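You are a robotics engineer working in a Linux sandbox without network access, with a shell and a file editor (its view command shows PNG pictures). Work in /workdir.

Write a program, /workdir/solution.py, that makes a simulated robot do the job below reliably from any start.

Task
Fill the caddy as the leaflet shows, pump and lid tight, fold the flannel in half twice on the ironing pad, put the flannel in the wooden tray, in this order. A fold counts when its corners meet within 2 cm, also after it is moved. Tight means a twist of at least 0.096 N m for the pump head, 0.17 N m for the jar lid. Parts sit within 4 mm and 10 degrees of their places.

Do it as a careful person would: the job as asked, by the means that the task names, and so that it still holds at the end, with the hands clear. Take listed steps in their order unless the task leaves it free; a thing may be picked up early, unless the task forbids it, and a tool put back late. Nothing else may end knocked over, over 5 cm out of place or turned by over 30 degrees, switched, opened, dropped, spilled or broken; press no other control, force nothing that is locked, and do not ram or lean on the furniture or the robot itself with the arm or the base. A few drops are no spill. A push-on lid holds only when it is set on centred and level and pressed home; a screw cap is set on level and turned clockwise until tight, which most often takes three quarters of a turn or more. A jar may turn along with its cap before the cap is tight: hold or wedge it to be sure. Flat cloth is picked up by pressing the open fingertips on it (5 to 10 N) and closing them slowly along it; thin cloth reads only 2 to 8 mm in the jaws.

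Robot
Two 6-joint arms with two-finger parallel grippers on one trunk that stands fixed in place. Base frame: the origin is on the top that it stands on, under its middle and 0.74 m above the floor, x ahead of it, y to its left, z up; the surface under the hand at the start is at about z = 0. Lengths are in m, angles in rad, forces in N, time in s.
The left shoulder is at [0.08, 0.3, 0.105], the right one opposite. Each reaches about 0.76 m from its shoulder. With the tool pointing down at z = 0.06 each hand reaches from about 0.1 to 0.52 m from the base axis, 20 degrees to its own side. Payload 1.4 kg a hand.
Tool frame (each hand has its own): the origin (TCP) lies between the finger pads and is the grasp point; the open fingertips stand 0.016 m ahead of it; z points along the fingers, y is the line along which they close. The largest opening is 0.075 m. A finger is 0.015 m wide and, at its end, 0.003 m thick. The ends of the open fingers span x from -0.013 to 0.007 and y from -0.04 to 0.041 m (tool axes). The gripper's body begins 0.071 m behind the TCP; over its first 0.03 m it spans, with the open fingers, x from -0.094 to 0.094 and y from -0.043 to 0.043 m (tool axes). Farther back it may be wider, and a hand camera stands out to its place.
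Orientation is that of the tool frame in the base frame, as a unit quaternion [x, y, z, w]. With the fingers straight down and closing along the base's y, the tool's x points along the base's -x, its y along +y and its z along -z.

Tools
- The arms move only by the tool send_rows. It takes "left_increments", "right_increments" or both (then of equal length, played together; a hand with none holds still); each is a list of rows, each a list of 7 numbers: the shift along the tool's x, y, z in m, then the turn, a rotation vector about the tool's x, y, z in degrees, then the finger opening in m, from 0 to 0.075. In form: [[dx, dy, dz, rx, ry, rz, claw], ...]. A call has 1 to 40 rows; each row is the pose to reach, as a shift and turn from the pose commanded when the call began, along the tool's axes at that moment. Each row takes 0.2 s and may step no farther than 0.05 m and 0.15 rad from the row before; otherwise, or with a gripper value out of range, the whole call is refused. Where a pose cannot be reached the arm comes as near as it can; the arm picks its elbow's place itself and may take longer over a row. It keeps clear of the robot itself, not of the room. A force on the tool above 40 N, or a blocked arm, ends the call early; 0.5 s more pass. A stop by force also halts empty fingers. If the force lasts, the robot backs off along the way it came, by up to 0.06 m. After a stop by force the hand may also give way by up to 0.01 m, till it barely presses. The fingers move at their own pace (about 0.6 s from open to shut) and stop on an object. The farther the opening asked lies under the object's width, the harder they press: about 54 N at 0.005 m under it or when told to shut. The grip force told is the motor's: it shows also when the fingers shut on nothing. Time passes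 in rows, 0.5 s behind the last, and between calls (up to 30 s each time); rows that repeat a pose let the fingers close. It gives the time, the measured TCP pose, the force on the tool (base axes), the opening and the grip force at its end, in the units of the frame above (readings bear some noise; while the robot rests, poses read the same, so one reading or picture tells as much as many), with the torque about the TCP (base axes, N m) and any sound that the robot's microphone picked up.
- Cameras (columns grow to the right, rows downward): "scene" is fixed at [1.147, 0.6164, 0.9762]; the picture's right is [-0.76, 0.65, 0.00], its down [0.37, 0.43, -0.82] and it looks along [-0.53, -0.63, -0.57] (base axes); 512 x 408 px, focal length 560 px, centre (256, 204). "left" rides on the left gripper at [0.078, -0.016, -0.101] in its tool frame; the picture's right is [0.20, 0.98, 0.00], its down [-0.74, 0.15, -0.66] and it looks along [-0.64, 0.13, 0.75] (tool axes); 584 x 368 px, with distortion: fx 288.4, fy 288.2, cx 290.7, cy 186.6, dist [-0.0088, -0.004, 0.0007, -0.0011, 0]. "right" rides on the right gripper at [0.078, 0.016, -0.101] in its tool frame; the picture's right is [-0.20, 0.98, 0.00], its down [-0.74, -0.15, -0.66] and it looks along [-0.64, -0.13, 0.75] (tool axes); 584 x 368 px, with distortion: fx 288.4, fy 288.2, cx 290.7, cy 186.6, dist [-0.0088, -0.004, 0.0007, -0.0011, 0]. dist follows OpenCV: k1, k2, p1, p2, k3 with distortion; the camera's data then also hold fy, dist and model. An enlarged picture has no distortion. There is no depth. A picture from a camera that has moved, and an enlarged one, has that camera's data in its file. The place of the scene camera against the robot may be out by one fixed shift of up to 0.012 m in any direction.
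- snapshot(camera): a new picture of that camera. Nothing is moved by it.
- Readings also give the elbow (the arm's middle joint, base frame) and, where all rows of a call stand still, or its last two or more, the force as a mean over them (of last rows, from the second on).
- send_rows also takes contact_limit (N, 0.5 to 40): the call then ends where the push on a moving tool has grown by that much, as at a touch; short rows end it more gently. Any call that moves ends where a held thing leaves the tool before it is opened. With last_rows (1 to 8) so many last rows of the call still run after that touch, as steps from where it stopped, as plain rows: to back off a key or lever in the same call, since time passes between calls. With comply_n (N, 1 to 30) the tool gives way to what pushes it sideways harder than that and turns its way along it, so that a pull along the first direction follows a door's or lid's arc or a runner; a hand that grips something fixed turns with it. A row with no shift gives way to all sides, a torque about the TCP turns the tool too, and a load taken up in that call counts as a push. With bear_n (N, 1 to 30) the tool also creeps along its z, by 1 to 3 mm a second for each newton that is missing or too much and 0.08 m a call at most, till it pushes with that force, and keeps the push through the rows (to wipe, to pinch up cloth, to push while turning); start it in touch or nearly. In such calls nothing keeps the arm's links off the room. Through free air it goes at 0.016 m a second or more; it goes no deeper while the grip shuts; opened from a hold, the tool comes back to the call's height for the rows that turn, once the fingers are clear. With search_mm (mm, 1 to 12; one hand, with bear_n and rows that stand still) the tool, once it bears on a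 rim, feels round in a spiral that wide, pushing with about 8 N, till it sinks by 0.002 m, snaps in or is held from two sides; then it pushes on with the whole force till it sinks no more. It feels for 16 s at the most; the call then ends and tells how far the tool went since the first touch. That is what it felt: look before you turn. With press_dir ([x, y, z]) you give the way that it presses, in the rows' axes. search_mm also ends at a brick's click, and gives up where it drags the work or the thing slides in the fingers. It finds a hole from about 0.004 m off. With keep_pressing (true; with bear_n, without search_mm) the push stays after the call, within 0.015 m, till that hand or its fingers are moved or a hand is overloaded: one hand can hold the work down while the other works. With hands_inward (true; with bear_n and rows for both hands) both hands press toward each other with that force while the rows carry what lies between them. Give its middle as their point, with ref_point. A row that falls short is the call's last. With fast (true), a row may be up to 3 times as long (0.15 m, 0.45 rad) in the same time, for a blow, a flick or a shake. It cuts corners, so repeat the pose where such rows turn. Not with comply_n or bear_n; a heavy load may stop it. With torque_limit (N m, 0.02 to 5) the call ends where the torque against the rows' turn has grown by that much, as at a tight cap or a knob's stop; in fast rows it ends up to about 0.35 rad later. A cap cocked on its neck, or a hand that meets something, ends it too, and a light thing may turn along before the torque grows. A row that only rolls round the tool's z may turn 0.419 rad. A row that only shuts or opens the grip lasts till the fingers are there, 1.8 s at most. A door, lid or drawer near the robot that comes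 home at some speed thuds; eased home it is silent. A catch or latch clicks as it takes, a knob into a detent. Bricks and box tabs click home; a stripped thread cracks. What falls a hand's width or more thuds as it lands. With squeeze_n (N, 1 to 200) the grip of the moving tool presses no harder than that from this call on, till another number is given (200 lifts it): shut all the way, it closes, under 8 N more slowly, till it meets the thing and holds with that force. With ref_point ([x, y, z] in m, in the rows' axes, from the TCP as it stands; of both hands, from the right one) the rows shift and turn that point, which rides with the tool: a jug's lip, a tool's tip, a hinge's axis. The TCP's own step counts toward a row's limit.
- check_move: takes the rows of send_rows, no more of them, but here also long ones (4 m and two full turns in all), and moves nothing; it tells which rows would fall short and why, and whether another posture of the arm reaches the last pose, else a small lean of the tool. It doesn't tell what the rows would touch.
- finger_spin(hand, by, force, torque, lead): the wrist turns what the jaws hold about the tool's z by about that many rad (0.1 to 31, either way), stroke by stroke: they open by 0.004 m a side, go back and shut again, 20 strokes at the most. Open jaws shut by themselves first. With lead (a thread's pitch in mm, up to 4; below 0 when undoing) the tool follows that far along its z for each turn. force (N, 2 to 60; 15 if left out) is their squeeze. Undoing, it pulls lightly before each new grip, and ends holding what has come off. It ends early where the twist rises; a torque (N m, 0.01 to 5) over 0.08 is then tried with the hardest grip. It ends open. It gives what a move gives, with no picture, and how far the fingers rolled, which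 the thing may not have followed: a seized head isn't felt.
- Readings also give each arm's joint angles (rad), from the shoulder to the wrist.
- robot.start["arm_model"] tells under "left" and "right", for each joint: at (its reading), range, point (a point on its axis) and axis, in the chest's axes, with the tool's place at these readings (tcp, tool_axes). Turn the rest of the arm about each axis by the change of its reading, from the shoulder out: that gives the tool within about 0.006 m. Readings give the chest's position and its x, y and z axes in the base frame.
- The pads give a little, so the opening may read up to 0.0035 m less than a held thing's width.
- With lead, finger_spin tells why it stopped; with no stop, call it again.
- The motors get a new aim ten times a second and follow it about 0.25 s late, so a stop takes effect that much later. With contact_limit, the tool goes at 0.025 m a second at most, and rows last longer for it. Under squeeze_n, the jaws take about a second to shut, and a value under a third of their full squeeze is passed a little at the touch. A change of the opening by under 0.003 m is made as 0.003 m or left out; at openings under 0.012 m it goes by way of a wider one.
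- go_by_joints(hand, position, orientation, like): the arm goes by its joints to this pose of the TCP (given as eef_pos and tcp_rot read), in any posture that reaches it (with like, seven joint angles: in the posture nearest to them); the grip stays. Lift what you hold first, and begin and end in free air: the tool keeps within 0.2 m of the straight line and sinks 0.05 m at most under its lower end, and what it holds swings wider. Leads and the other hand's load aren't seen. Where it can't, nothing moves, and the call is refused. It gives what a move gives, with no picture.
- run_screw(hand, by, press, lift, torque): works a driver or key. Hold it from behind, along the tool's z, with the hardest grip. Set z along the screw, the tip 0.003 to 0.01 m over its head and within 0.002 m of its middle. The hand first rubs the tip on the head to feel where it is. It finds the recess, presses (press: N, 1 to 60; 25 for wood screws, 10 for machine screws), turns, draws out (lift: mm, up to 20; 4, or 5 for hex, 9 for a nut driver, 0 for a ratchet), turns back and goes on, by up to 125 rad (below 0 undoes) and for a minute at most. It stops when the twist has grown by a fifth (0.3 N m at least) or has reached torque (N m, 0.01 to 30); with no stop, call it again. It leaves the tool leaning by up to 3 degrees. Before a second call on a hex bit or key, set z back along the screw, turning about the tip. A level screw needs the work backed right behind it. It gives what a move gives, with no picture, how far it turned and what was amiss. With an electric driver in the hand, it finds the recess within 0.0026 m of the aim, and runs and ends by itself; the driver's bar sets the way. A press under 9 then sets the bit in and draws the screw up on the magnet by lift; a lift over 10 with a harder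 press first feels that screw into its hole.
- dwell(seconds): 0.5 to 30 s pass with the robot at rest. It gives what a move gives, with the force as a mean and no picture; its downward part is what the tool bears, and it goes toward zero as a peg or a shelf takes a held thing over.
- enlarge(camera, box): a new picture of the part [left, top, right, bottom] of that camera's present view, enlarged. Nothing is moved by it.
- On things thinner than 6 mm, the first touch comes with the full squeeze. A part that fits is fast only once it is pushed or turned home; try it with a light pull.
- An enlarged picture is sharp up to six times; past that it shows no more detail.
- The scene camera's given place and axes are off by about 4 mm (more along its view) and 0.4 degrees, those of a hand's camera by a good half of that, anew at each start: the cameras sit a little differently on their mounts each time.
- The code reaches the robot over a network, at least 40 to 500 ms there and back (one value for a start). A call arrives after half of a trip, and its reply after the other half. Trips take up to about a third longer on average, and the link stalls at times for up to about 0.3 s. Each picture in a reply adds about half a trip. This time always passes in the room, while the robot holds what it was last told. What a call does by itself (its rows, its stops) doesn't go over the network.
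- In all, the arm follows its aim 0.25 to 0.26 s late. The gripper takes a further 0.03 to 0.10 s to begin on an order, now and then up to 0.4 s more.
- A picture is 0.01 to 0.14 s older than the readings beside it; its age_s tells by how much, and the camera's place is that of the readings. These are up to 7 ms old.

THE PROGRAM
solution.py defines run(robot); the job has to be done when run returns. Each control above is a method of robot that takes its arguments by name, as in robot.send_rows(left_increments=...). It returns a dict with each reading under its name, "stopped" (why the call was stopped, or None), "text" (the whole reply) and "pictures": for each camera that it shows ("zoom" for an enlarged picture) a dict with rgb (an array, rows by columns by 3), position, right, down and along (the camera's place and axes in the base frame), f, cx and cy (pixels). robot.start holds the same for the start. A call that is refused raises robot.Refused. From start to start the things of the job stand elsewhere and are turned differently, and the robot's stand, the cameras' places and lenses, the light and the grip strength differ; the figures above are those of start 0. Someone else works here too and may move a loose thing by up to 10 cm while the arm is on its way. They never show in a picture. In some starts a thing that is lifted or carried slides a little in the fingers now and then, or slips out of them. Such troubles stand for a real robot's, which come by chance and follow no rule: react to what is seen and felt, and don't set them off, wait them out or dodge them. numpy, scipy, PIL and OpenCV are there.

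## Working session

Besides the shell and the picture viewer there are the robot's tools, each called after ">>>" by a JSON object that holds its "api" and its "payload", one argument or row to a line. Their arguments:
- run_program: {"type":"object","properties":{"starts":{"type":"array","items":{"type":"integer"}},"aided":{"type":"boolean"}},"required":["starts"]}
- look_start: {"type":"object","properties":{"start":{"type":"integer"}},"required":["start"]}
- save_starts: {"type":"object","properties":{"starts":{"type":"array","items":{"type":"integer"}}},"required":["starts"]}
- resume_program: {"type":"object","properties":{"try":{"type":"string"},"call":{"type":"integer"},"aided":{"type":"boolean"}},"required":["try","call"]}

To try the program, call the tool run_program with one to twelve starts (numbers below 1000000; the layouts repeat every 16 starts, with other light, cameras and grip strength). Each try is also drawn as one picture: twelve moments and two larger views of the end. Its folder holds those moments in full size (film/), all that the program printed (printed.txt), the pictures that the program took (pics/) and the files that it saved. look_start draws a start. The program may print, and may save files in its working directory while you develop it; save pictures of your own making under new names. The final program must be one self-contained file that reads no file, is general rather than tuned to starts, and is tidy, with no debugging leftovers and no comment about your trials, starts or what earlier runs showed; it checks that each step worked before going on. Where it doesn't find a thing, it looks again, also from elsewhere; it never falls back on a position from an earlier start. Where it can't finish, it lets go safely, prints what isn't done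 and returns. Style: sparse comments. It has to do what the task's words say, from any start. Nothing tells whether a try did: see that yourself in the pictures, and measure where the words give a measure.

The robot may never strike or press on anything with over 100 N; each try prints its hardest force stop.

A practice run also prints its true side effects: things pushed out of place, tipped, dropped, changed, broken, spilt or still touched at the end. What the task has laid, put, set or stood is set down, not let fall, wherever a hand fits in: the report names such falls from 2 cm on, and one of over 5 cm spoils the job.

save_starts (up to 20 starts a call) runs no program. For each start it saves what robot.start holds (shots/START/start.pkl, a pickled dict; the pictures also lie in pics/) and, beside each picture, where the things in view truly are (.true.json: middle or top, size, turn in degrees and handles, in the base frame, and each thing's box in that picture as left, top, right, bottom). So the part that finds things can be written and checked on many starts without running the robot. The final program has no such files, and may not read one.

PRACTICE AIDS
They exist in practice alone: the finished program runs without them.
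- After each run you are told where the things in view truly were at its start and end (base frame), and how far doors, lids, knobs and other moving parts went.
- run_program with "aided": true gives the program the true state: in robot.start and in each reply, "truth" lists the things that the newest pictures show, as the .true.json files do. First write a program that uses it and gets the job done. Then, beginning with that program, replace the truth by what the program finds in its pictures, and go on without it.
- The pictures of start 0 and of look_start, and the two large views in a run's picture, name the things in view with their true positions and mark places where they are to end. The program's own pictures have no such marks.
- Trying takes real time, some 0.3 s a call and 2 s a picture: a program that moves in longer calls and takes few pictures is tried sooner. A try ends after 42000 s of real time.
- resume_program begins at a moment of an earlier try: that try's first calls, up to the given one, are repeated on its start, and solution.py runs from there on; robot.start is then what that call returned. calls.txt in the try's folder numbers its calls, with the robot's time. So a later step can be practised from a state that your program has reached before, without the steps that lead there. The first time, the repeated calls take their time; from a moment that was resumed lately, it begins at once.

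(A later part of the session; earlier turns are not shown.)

View /workdir/dev/v.png

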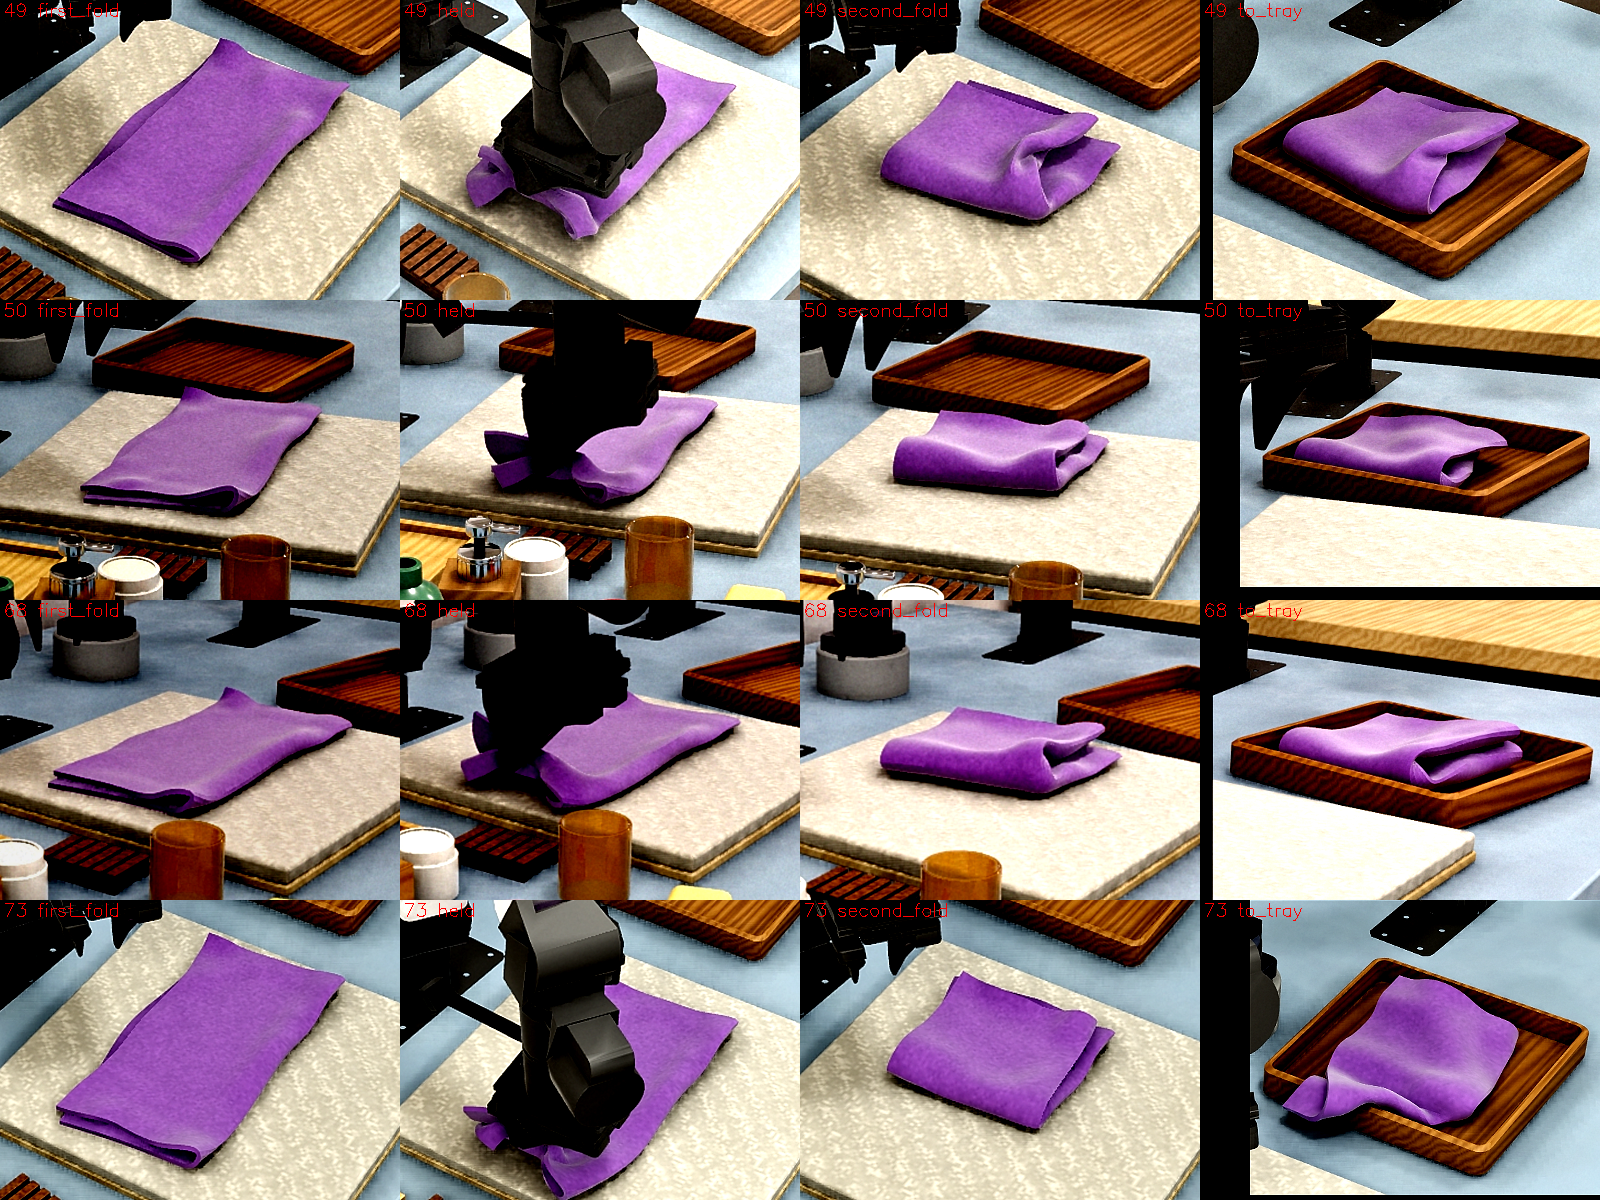

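```bash
cd /workdir; for s in 73 50 49 76; do grep -A14 '> to_tray' runs/030_start$s/log.txt | grep -E 'bear_n' -B1 -A2 | grep send| cut -c1-190; echo; done; sed -n 20,52p runs/030_start70/log.txt | grep -v '^.* corner' | cut -c1-170
```

```text
[83 133]    send_rows 1 {} l p[ 248.8 -225.5   71.3] F[-4.5  7.  -0.2] M[0.02 0.01 0.05] w70.2 g0  
[84 135]    send_rows 8 {'bear_n': 8, 'press_dir': [-0.01, 0.48, 0.88], 'squeeze_n': 40} l p[ 247.  -226.8   68.7] F[ 0.8 -0.2  6.5] M[0.28 0.   0.02] w70.2 g0  
[85 139]    send_rows 10 {'bear_n': 8, 'press_dir': [-0.02, 0.5, 0.87], 'squeeze_n': 40} l p[ 253.3 -261.1   59.8] F[-1.6  6.2  5.9] M[ 0.02 -0.02  0.01] w9.0 g37  
[86 141]    send_rows 3 {} l p[ 253.2 -253.1   65.4] F[ 0.2 -0.9  1.3] M[-0.07 -0.02 -0.02] w8.6 g40  

[82 142]    send_rows 1 {} l p[ 275.5 -170.4   64. ] F[ 1.  -1.1  0.4] M[0.02 0.02 0.01] w70.1 g0  
[83 144]    send_rows 8 {'bear_n': 8, 'press_dir': [-0.05, 0.47, 0.88], 'squeeze_n': 40} l p[ 275.8 -171.    59.5] F[ 2.9 -1.7  6.3] M[ 0.37 -0.03 -0.01] w69.9 g0  
[84 148]    send_rows 10 {'bear_n': 8, 'press_dir': [-0.05, 0.48, 0.88], 'squeeze_n': 40} l p[ 279.8 -207.9   51.6] F[1.1 2.2 8.7] M[ 0.11 -0.09  0.06] w9.1 g36  
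[85 149]    send_rows 3 {} l p[ 276.9 -199.5   55.6] F[ 2.6 -3.3 -1.2] M[-0.08  0.02  0.01] w9.1 g36  

[84 126]    send_rows 1 {} l p[ 244.8 -213.9   61.5] F[-0.6  2.4 -0.5] M[ 0.   -0.01  0.03] w69.8 g0  
[85 129]    send_rows 8 {'bear_n': 8, 'press_dir': [-0.01, 0.49, 0.87], 'squeeze_n': 40} l p[ 243.8 -215.2   60.1] F[ 1.8 -2.6  7.3] M[ 0.32  0.09 -0.03] w69.8 g0  
[86 133]    send_rows 10 {'bear_n': 8, 'press_dir': [-0.02, 0.5, 0.87], 'squeeze_n': 40} l p[ 260.6 -259.    49.4] F[0.7 2.2 8.1] M[ 0.01 -0.04 -0.02] w12.4 g32  
[87 134]    send_rows 3 {} l p[ 257.  -249.5   55.3] F[ 0.9 -2.4  0.2] M[-0.12  0.   -0.07] w12.4 g31  

[83 144]    send_rows 1 {} l p[ 275.2 -221.9   66.4] F[1.1 0.2 1.3] M[0.03 0.   0.01] w69.8 g0  
[84 146]    send_rows 8 {'bear_n': 8, 'press_dir': [0.02, 0.48, 0.88], 'squeeze_n': 40} l p[ 274.3 -222.1   61.1] F[ 3.3 -1.9  5. ] M[0.27 0.   0.01] w69.8 g0  
[85 150]    send_rows 10 {'bear_n': 8, 'press_dir': [0.03, 0.49, 0.87], 'squeeze_n': 40} l p[ 270.5 -262.3   50.4] F[-1.8  5.4  7.2] M[ 0.05 -0.04  0.11] w15.7 g30  
[86 152]    send_rows 3 {} l p[ 271.5 -253.8   54.1] F[-4.   5.9  0.1] M[-0.1   0.    0.02] w15.7 g30  

[22 39]    send_rows 18 {} l p[ 418.5 -133.1   99.8] F[-3.4  3.  -1.6] M[ 0.   -0.05 -0.01] w66.9 g0  
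[24 39] look#7 cpu 0.2  fla9 pad10 dis6 res10 hol8 tea7 soa7 sha6 fin3 || cad10 fla10 pad10 tra10 res10 jar5 soa10 sha9 ERR bottle[-12   5   0] jar[-12   6   0] holder[-1
[25 42]    send_rows 7 {} l p[ 418.1 -136.2   65.8] F[ 1.7 -0.9  1.7] M[ 0.04 -0.02 -0.01] w66.9 g0  
[26 43]    send_rows 1 {} l p[ 419.  -136.9   60.9] F[-0.5 -0.1 -0.3] M[ 0.03 -0.01 -0.02] w66.9 g0  
[27 44]    send_rows 1 {} l p[ 419.  -136.9   60.8] F[-1.5  2.  -0.1] M[ 0.01 -0.02 -0.01] w66.9 g0  
[28 46]    send_rows 8 {'bear_n': 6, 'press_dir': [0.5, 0.01, 0.87], 'squeeze_n': 40} l p[ 418.8 -137.5   54.8] F[ 0.7 -2.5  3.1] M[ 0.01  0.11 -0.04] w66.9 g0  
[29 48]    send_rows 9 {'bear_n': 6, 'press_dir': [0.51, 0.02, 0.86], 'squeeze_n': 40} l p[ 401.3 -163.3   54.4] F[-5.5  9.6  3.1] M[-0.03  0.01 -0.04] w4.2 g40  
[29 48] @ nip l [-17,-26] w4.2
[30 50]    send_rows 7 {} r p[ 440.1 -365.4   48.7] F[ 0.  -0.2  0.2] M[0.03 0.02 0.02] w57.0 g0  
[31 51]    send_rows 1 {} r p[ 438.9 -366.1   43.1] F[-2.1  1.1  0.1] M[ 0.05 -0.02  0.02] w57.0 g0  
[32 52]    send_rows 1 {} r p[ 439.1 -365.8   42.4] F[-1.9  0.3 -1. ] M[0.02 0.03 0.01] w57.0 g0  
[33 54]    send_rows 8 {'bear_n': 6, 'press_dir': [0.07, -0.0, 1.0], 'squeeze_n': 40} r p[ 439.6 -366.    40.3] F[ 1.4 -0.5  7.2] M[ 0.02 -0.07 -0.02] w57.0 g0  
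[34 57]    send_rows 8 {'bear_n': 6, 'press_dir': [0.07, -0.0, 1.0], 'squeeze_n': 40} r p[ 420.4 -367.7   41.8] F[ 4.5 -0.6  6. ] M[-0.01  0.11 -0.06] w4.2 g59  
[34 57] @ nip r [-18,-1] w4.2
[35 58]    send_rows 1 {} l p[ 401.3 -164.    56.2] F[ 4.4 -4.6  3.9] M[-0.01  0.1  -0.01] w4.2 g36 r p[ 414.2 -365.2   44.6] F[-2.5  0.5 -0.3] M[ 0.02 -0.08 -0.02] w4.5 
[36 60]    send_rows 7 {} l p[ 460.  -154.3   58.1] F[-6.5  7.4 -2.3] M[-0.07 -0.02  0.08] w4.2 g36 r p[ 481.4 -364.9   50.9] F[-4.5  1.2 -0.7] M[-0.03 -0.05 -0.02] w4.5 
[37 61]    send_rows 2 {} l p[ 469.4 -149.8   64.3] F[ 5.5 -8.2  1.1] M[0.03 0.05 0.  ] w4.2 g35 r p[ 485.1 -363.1   55.4] F[-3.   1.2 -1. ] M[-0.02 -0.09 -0.02] w4.5 g37
[38 61] # held [[489,-395,36],[488,-147,23],[232,-128,25],[248,-407,25]]
[38 61] CKPT 38 
[39 63]    send_rows 3 {} l p[ 454.3 -148.6   72.9] F[ 3.2 -4.1  0.7] M[-0.04  0.   -0.02] w4.2 g36 r p[ 466.2 -361.2   67.1] F[1.3 0.5 0.8] M[ 0.03 -0.02 -0.05] w4.5 g37
[40 67]    send_rows 19 {} l p[ 254.8 -151.7   74.7] F[ 0.  -2.2 -0.4] M[-0.04  0.06  0.06] w3.8 g34 r p[ 268.6 -366.8   57.4] F[ 2.8 -0.7  2.1] M[ 0.02  0.21 -0.07] w4.2
[41 68]    send_rows 1 {} l p[ 256.1 -151.4   74.3] F[ 0.4 -2.9 -0.2] M[-0.05  0.07  0.09] w3.8 g35 r p[ 269.5 -368.7   56.6] F[-0.7  4.7 -1.8] M[-0.01  0.15 -0.08] w4.2 
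[42 69]    send_rows 1 {} l p[ 256.6 -152.2   75.9] F[ 0.5 -6.5  0.5] M[-0.03  0.02  0.16] w3.8 g35 r p[ 269.8 -370.6   57.4] F[-0.2 -0.8  2.1] M[0.05 0.13 0.08] w4.2 g36
[43 69] # laid [[291,-389,44],[285,-160,47],[230,-91,25],[253,-371,25]]
[44 70]    send_rows 3 {} l p[ 256.5 -148.    73.7] F[ 0.3 -1.2 -0.2] M[-0.02  0.01  0.02] w30.1 g0 r p[ 272.5 -374.1   60.9] F[-0.1  0.4  0.4] M[0.08 0.   0.  ] w30.1 g0
[45 73]    send_rows 7 {} r p[ 249.7 -381.1  125.4] F[ 1.5  0.5 -0.9] M[-0.02 -0.04 -0.07] w30.4 g0  
[46 75]    send_rows 7 {} l p[ 239.9 -127.5  137.1] F[ 0.6  1.4 -1.2] M[-0.08  0.01 -0.04] w30.1 g0  
[47 80]    send_rows 25 {} l p[263.4 300.6 150. ] F[0.6 0.3 1.2] M[-0.03 -0.03 -0.05] w30.1 g0  
[48 84]    send_rows 12 {} r p[ 212.1 -358.9  139.3] F[-0.5 -0.1 -1.2] M[ 0.03 -0.01 -0.02] w30.4 g0  
[50 84] look#8 cpu 1.9 MOVED ['tray'] cad8 pad3 lea9 dis4 res9 hol7 tea8 jar6 || cad9 pad5 tra8 lea10 bot6 lid9 dis8 res9 hol8 tea8 jar9 soa8 blo9 sha7 pum9 ERR bottle[-1
[52 84] # first_fold [[246,-387,28],[219,-128,34],[230,-91,25],[250,-371,25]]
```

```bash
cd /workdir; wc -l src/*.py; ls dev; cat dev/mk.sh; cat src/p8_cloth.py
```

```text
  107 src/p1_geo.py
  253 src/p2_shapes.py
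  123 src/p3_view.py
  242 src/p4_map.py
  320 src/p5_arm.py
  170 src/p6_eyes.py
  242 src/p7_job.py
  257 src/p8_cloth.py
   10 src/p9_run.py
 1724 total
a.png
all_right.png
all_scene.png
b.png
base0.py
c.png
c1.py
c10.py
c11.py
c2.py
c3.py
c4.py
c5.py
c6.py
c7.py
c8.py
c9.py
cam3.npy
ck.py
devutil.py
e1.py
e2.py
e3.py
e4.py
e5.py
fit_0.pkl
fit_2.pkl
fit_3.pkl
fit_8.pkl
fit_9.pkl
g2.py
g3.py
g4.py
grid.py
k1.py
kin.py
last.sh
lib.py
m1.py
m2.py
m3.py
m4.py
m5.py
m6.py
m7.py
m8.py
meas.py
mk.sh
o1.txt
o2.txt
plot.py
r1.py
r2.py
res.sh
s.jpg
sh.py
sheet.py
shim.py
sim.py
sub.py
t.png
t1.py
t2.py
t3.py
t4.py
t5.py
t6.py
t7.py
t8.py
v.png
v1.png
vis0.py
x1.py
x2.py
x3.py
x4.py
x5.py
x6.py
x7.py
x8.py
x9.py
xa.py
xb.py
xc.py
xd.py
xe.py
xf.py
xr.py
#!/bin/bash
cd /workdir; cat src/p*.py "$@" > solution.py; python -c "import ast;ast.parse(open('solution.py').read())"
# ---------------------------------------------------------------- the flannel
# u runs away from the robot and v to its left, both along the cloth's sides.

SIDE = 0.282
SPAN = 0.207
SKEW = 0
DRAG = 0.05


def heading(direction):
    return np.arctan2(direction[1], direction[0])


def at_height(p, z):
    return p * [1, 1, 0] + z * MM * Z


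def arc(A, B):
    """Poses that carry a hem over from A to B without dragging the cloth below."""
    shares = np.linspace(0, 1, 7)[1:, None]
    shares = 0.6 * shares + 0.2 * (1 - np.cos(np.pi * shares))
    rise = 0.035 * (np.sin(np.pi * shares) + 1 - abs(2 * shares - 1))
    return posed(A @ small(shares * between(A, B)), tips(A) + shares * (tips(B) - tips(A)) + rise * Z)


class Outline:
    """The flannel's outline in a view, where no arm is in front of it."""

    def __init__(self, view):
        fine = cv2.resize(view.purple, None, fx=2, fy=2, interpolation=cv2.INTER_CUBIC)
        if not view.cloth.any():
            raise Trouble('the flannel is not in sight')
        level = max(0.3 * np.median(view.purple[view.cloth]), 0.05)
        patches = cv2.findContours((fine > level).astype(np.uint8), cv2.RETR_EXTERNAL, cv2.CHAIN_APPROX_NONE)[0]
        least = max([1000] + [0.15 * cv2.contourArea(patch) for patch in patches])
        patches = [(patch[:, 0] - 0.5) / 2 for patch in patches if cv2.contourArea(patch) > least]
        if not patches:
            raise Trouble('the flannel is not in sight')
        uv = np.array([np.vstack([np.roll(patch, k, 0) for patch in patches]) for k in (0, 6, -6)])
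        self.eye, self.open = place_of(view.T), ~view.look_up(view.covered, uv[0])
        self.rays = np.dstack([(uv - view.centre) / view.f, np.ones(uv.shape[:2])]) @ view.T[:3, :3].T

    def points(self, z):
        return self.eye + self.rays * (z * MM - self.eye[2]) / self.rays[..., 2:]

    def extent(self, u, z):
        """The least rectangle round it: its middle, its axis nearest to u, and its sizes along and across that."""
        P = self.points(z)[0, self.open | (self.open.mean() < 0.3)]
        angle = cv2.minAreaRect(P[:, :2].astype(np.float32) / MM)[2] * DEG
        axes = turn(Z, heading(u) + wrap(angle - heading(u), np.pi / 2))[:3, :3]
        P = P @ axes
        return axes @ (P.min(0) + P.max(0)) / 2, axes[:, 0], np.ptp(P, axis=0)[:2]

    def beyond(self, point, outward, low, high, reach=0.035):
        """How far outward of the point the side beside it lies; a side that faces the camera shows its low edge."""
        P = self.points(low if (self.eye - point) @ outward > 0 else high) - point
        beside = (abs(P[0] @ np.cross(Z, outward)) < 15 * MM) & (abs(P[0] @ outward) < reach)
        beside &= self.open & (abs(unit(P[1] - P[2]) @ outward) < 0.5)
        return np.median(P[0, beside] @ outward) if beside.sum() > 10 else 0

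    def corner(self, guess, inward, insets, high, reach=0.035):
        """A corner near the guess, from where its two sides lie at these distances from it."""
        for _ in range(2):
            for a, b, inset in zip(inward, inward[::-1], insets):
                guess = guess - a * self.beyond(guess + inset * MM * b, -a, 23.5, high, reach)
        return at_height(guess, 0)


class Flannel:
    """Folds the flannel toward the robot with both hands, then from left to right, and takes it to the tray."""

    def __init__(self, world, eyes, right, left):
        self.world, self.eyes, self.right, self.left = world, eyes, right, left
        self.u = X

    @property
    def axes(self):
        return self.u, np.cross(Z, self.u)

    def look(self, arm):
        self.eyes.look([self.eyes.hand(arm), self.eyes.around(self.world['pad'], 0.19)])

    def outline(self, *names):
        corners = [carry(self.world[name], 1.15 * SHAPES[name].points) for name in names]
        view = self.eyes.zoom(np.vstack(corners + [points + 0.04 * Z for points in corners]))
        self.world.aim(view)
        return Outline(view)

    def level(self, arm, p, yaw, room=0.25):
        """Fingertips level at p and closing across the bearing yaw, as upright as the joints allow."""
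        poses = posed(aimed(heading(self.u) + yaw * DEG, np.arange(0, 46, 2) * DEG), p)
        rooms = [arm.joints(poses @ shift(side * Y))[1] for side in (-0.03, 0, 0.03)]
        return poses[np.minimum(np.min(rooms, 0), room).argmax()]

    def hover(self, arm, T, width):
        """Looks from over a pose, which tells how the arm errs there."""
        arm.claw, arm.gripping = width, False
        arm.go(arm.within_reach(raised(T, 0.04)[None])[0])
        self.look(arm)

    def pinch(self, arm, T, width, inner, force, least):
        """Presses the open fingertips on the cloth and shuts them; the finger on the inner side keeps its place."""
        def press(rows):
            return arm.send(rows, bear_n=force, press_dir=(-arm.command[2, :3]).tolist(), squeeze_n=40)

        for force in (force, force + 1, force + 3):
            arm.glide(raised(T, 7 * MM), 8 * MM)
            arm.settle(raised(T, 6 * MM), END, 0.7 * MM, 2)
            press([[0] * 6 + [width]] * 8)
            arm.claw, arm.gripping = 0, True
            for _ in range(5):
                way = inner @ arm.command[:3, :3] / 2
                claws = np.r_[np.arange(arm.width - 8 * MM, 13 * MM, -8 * MM), 0, 0, 0]
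                shifts = np.outer(arm.width + 8 * MM - np.maximum(claws - 8 * MM, 6 * MM), way)
                if press(np.c_[shifts, 0 * shifts, claws].tolist()):
                    break
            if arm.width > least * MM:
                return
            arm.jaws(width)
            arm.glide(raised(arm.pose, 0.025))
            arm.command = arm.reading
        raise Trouble('the %s hand gets no hold of the flannel' % arm.name)

    @staticmethod
    def carry(ways, step=12 * MM, settle=0):
        arrived = move(ways, step)
        for _ in range(settle):
            if arrived and max(norm(tips(way[-1]) - arm.tip) for arm, way in ways.items()) > 1.5 * MM:
                arrived = move({arm: [posed(arm.pose, tips(way[-1]))] for arm, way in ways.items()}, trust=0.9)
        if not arrived or min(arm.width for arm in ways) < MM:
            raise Trouble('the flannel was not carried through: %s' % (next(iter(ways)).halted or 'it slipped'))

    def lift(self, arms, height):
        self.carry({arm: [raised(arm.pose, height)] for arm in arms})
        for arm in arms:
            arm.command = arm.reading

    @staticmethod
    def let_go(arms, width, back):
        for arm in arms:
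            arm.claw, arm.gripping = width, False
        play({arm: [arm.pose] * 3 for arm in arms})
        for arm in arms:
            move({arm: [raised(arm.pose @ shift(-away * Z), up) for away, up in ((0.03, 0.003), (back, 0.04))]})

    def stand_clear(self):
        for arm, spot, yaw in ((self.left, (0.19, 0, 0), 0), (self.right, (0.14, -0.04, 0), -40)):
            rest = posed(aimed(yaw * DEG, 0), at_height(arm.foot + spot, 125))
            if norm(arm.tip - tips(rest)) > 0.03:
                arm.go(arm.within_reach(rest[None])[0])

    def far_grips(self):
        """The right hand takes the far side next to its corner, the left hand takes its corner on the diagonal."""
        corners = carry(self.world['flannel'], CORNERS * MM) + 25 * MM * Z
        self.u = unit(np.cross(corners[2] - corners[3], Z))
        u, v = self.axes
        return (leaned(self.level(self.right, corners[0] + 43 * MM * v - 16 * MM * u, -90, 0.05), -u, 3),
                self.level(self.left, corners[1] - 21.5 * MM * unit(u + v), -45)), corners

    def near_grips(self, middle, held):
        """Where the hands lay the far corners on the near ones; they lean so that the corners flop outward."""
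        u, v = self.axes
        spots = [middle + (length + short * MM) * u + aside * MM * v for length, short, aside in zip(held, (0, 5), (SKEW - 91, SKEW + 114))]
        tools = [posed(aimed(heading(u) - yaw * DEG, 0), at_height(p, 42)) for p, yaw in zip(spots, (90, 135))]
        return [leaned(T, T[:3, 1], 40) for T in tools]

    def first_fold(self):
        arms = right, left = self.right, self.left
        widths = 57 * MM, 67 * MM
        for i, arm in enumerate(arms):
            near = self.far_grips()[1][2:].mean(0)
            pull = np.clip(0.225 - near[0], 0.03, 0.07)
            self.hover(arm, self.near_grips(near + pull * self.u, (0.043, 0.035))[i], 0.05)
            self.hover(arm, self.far_grips()[0][i], widths[i])
        grips, (u, v) = self.far_grips()[0], self.axes
        self.world.forget('flannel')
        self.pinch(left, grips[1], widths[1], -unit(u + v), 6, 1.5)
        self.pinch(right, grips[0], widths[0], -u, 6, 1.5)
        self.lift(arms, 12 * MM)
        slack = SPAN - (left.tip - right.tip) @ v
        taut = {arm: shift(4 * MM * Z + side * slack / 2 * v) @ arm.pose for arm, side in zip(arms, (-1, 1))}
        self.carry({arm: [T, shift(pull * u + 4 * MM * v + 8 * MM * Z) @ T] for arm, T in taut.items()}, settle=1)
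        outline = self.outline('pad')
        near = [outline.corner(arm.tip - length * MM * u - side * inset * MM * v, (u, side * v), (22, 22), 27.3, 0.015)
                for arm, length, inset, side in zip(arms, (238.5, 247.5), (38, 35), (1, -1))]
        self.u = unit(np.cross(near[1] - near[0], Z))
        goals = self.near_grips(np.mean(near, 0), [SIDE - (arm.tip - p) @ self.u for arm, p in zip(arms, near)])
        self.carry({arm: [shift(15 * MM * Z - 20 * MM * u) @ arm.pose] for arm in arms})
        self.carry({arm: arc(arm.pose, goal) for arm, goal in zip(arms, goals)}, 15 * MM, 2)
        self.let_go(arms, 0.03, 0.036)

    def second_fold(self, outline, middle, size):
        arm, (u, v) = self.right, self.axes
        ends = [outline.corner(middle - size[0] / 2 * u - side * size[1] / 2 * v, (u, side * v), insets, 32.5)
                for side, insets in ((1, (22, 25)), (-1, (45, 50)))]
        self.u = unit(np.cross(ends[1] - ends[0], Z))
        u, v = self.axes

        def landing(end, held):
            return leaned(posed(aimed(heading(u), 0), at_height(end + 0.05 * u - (held - 4 * MM) * v, 50)), -v, 45)

        self.hover(arm, landing(ends[1] - 0.03 * v, 0.055), 0.05)
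        grip = leaned(self.level(arm, at_height(ends[0] + 0.05 * u + 0.022 * v, 31), 0), v, 6)
        self.hover(arm, grip, OPEN)
        self.pinch(arm, grip, OPEN, v, 8, 5)
        self.lift([arm], 12 * MM)
        self.carry({arm: [shift(0.01 * Z - DRAG * v) @ arm.pose]})
        outline = self.outline('pad')
        end = outline.corner(ends[1] + ((arm.tip - ends[1]) @ v + 0.232) * v - 0.015 * u, (u, -v), (45, 50), 32)
        goal = landing(end, SIDE - (end - arm.tip) @ v)
        self.carry({arm: [shift(15 * MM * Z + 20 * MM * v) @ arm.pose]})
        self.carry({arm: arc(arm.pose, goal)}, 15 * MM, 2)
        self.let_go([arm], 0.03, 0.07)

    def to_tray(self, outline):
        """Lifts the stack by its open end, where all layers are held, and trails it down into the tray."""
        arm, (u, v) = self.left, self.axes
        end = outline.corner(outline.extent(u, 39)[0] - 0.072 * (u - v), (u, -v), (40, 40), 45)
        grip = leaned(posed(aimed(heading(u), 0), at_height(end + 0.04 * u - 25 * MM * v, 40)), -v, 28)
        self.hover(arm, grip, 0.07)
        self.pinch(arm, grip, 0.07, -v, 8, 6.5)
        self.carry({arm: [shift(0.03 * Z + 0.015 * v) @ arm.pose]})
        arm.command = arm.reading
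        tray = self.world['tray']
        self.u = turn(Z, heading(u) + wrap(yaw_of(tray) - heading(u), np.pi / 2))[:3, 0]

        def over_tray(along, z, lean):
            p = at_height(place_of(tray) - 0.03 * self.u + along * MM * self.axes[1], z)
            return leaned(posed(aimed(heading(self.u), 0), p), -self.axes[1], lean)

        up = posed(leaned(arm.pose, -v, 15), at_height(arm.tip + 0.08 * v, 150))
        self.carry({arm: [up, over_tray(-45, 160, 35)]}, 18 * MM)
        self.carry({arm: [over_tray(*key) for key in ((-45, 120, 35), (-10, 80, 35), (22, 45, 27), (35, 22, 20))]}, 11 * MM)
        self.let_go([arm], 0.05, 0.05)

    def finish(self):
        """Does whichever step the flannel's outline calls for, till it lies folded in the tray."""
        world = self.world
        for _ in range(6):
            self.stand_clear()
            self.eyes.look([self.eyes.hand(self.right), self.eyes.scene()])
            outline = self.outline('pad', 'tray')
            middle = outline.extent(self.u, 25)[0]
            place = min(('pad', 'tray'), key=lambda name: norm(place_of(world[name]) - middle))
            outline = self.outline(place)
            middle, self.u, size = outline.extent(self.u, 30 if place == 'pad' else 25)
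            if place == 'tray':
                return
            elif size.min() > 0.22:
                self.first_fold()
            elif size.max() > 0.22:
                self.second_fold(outline, middle, size)
            else:
                self.to_tray(outline)
        raise Trouble('the flannel is not in the tray')
```

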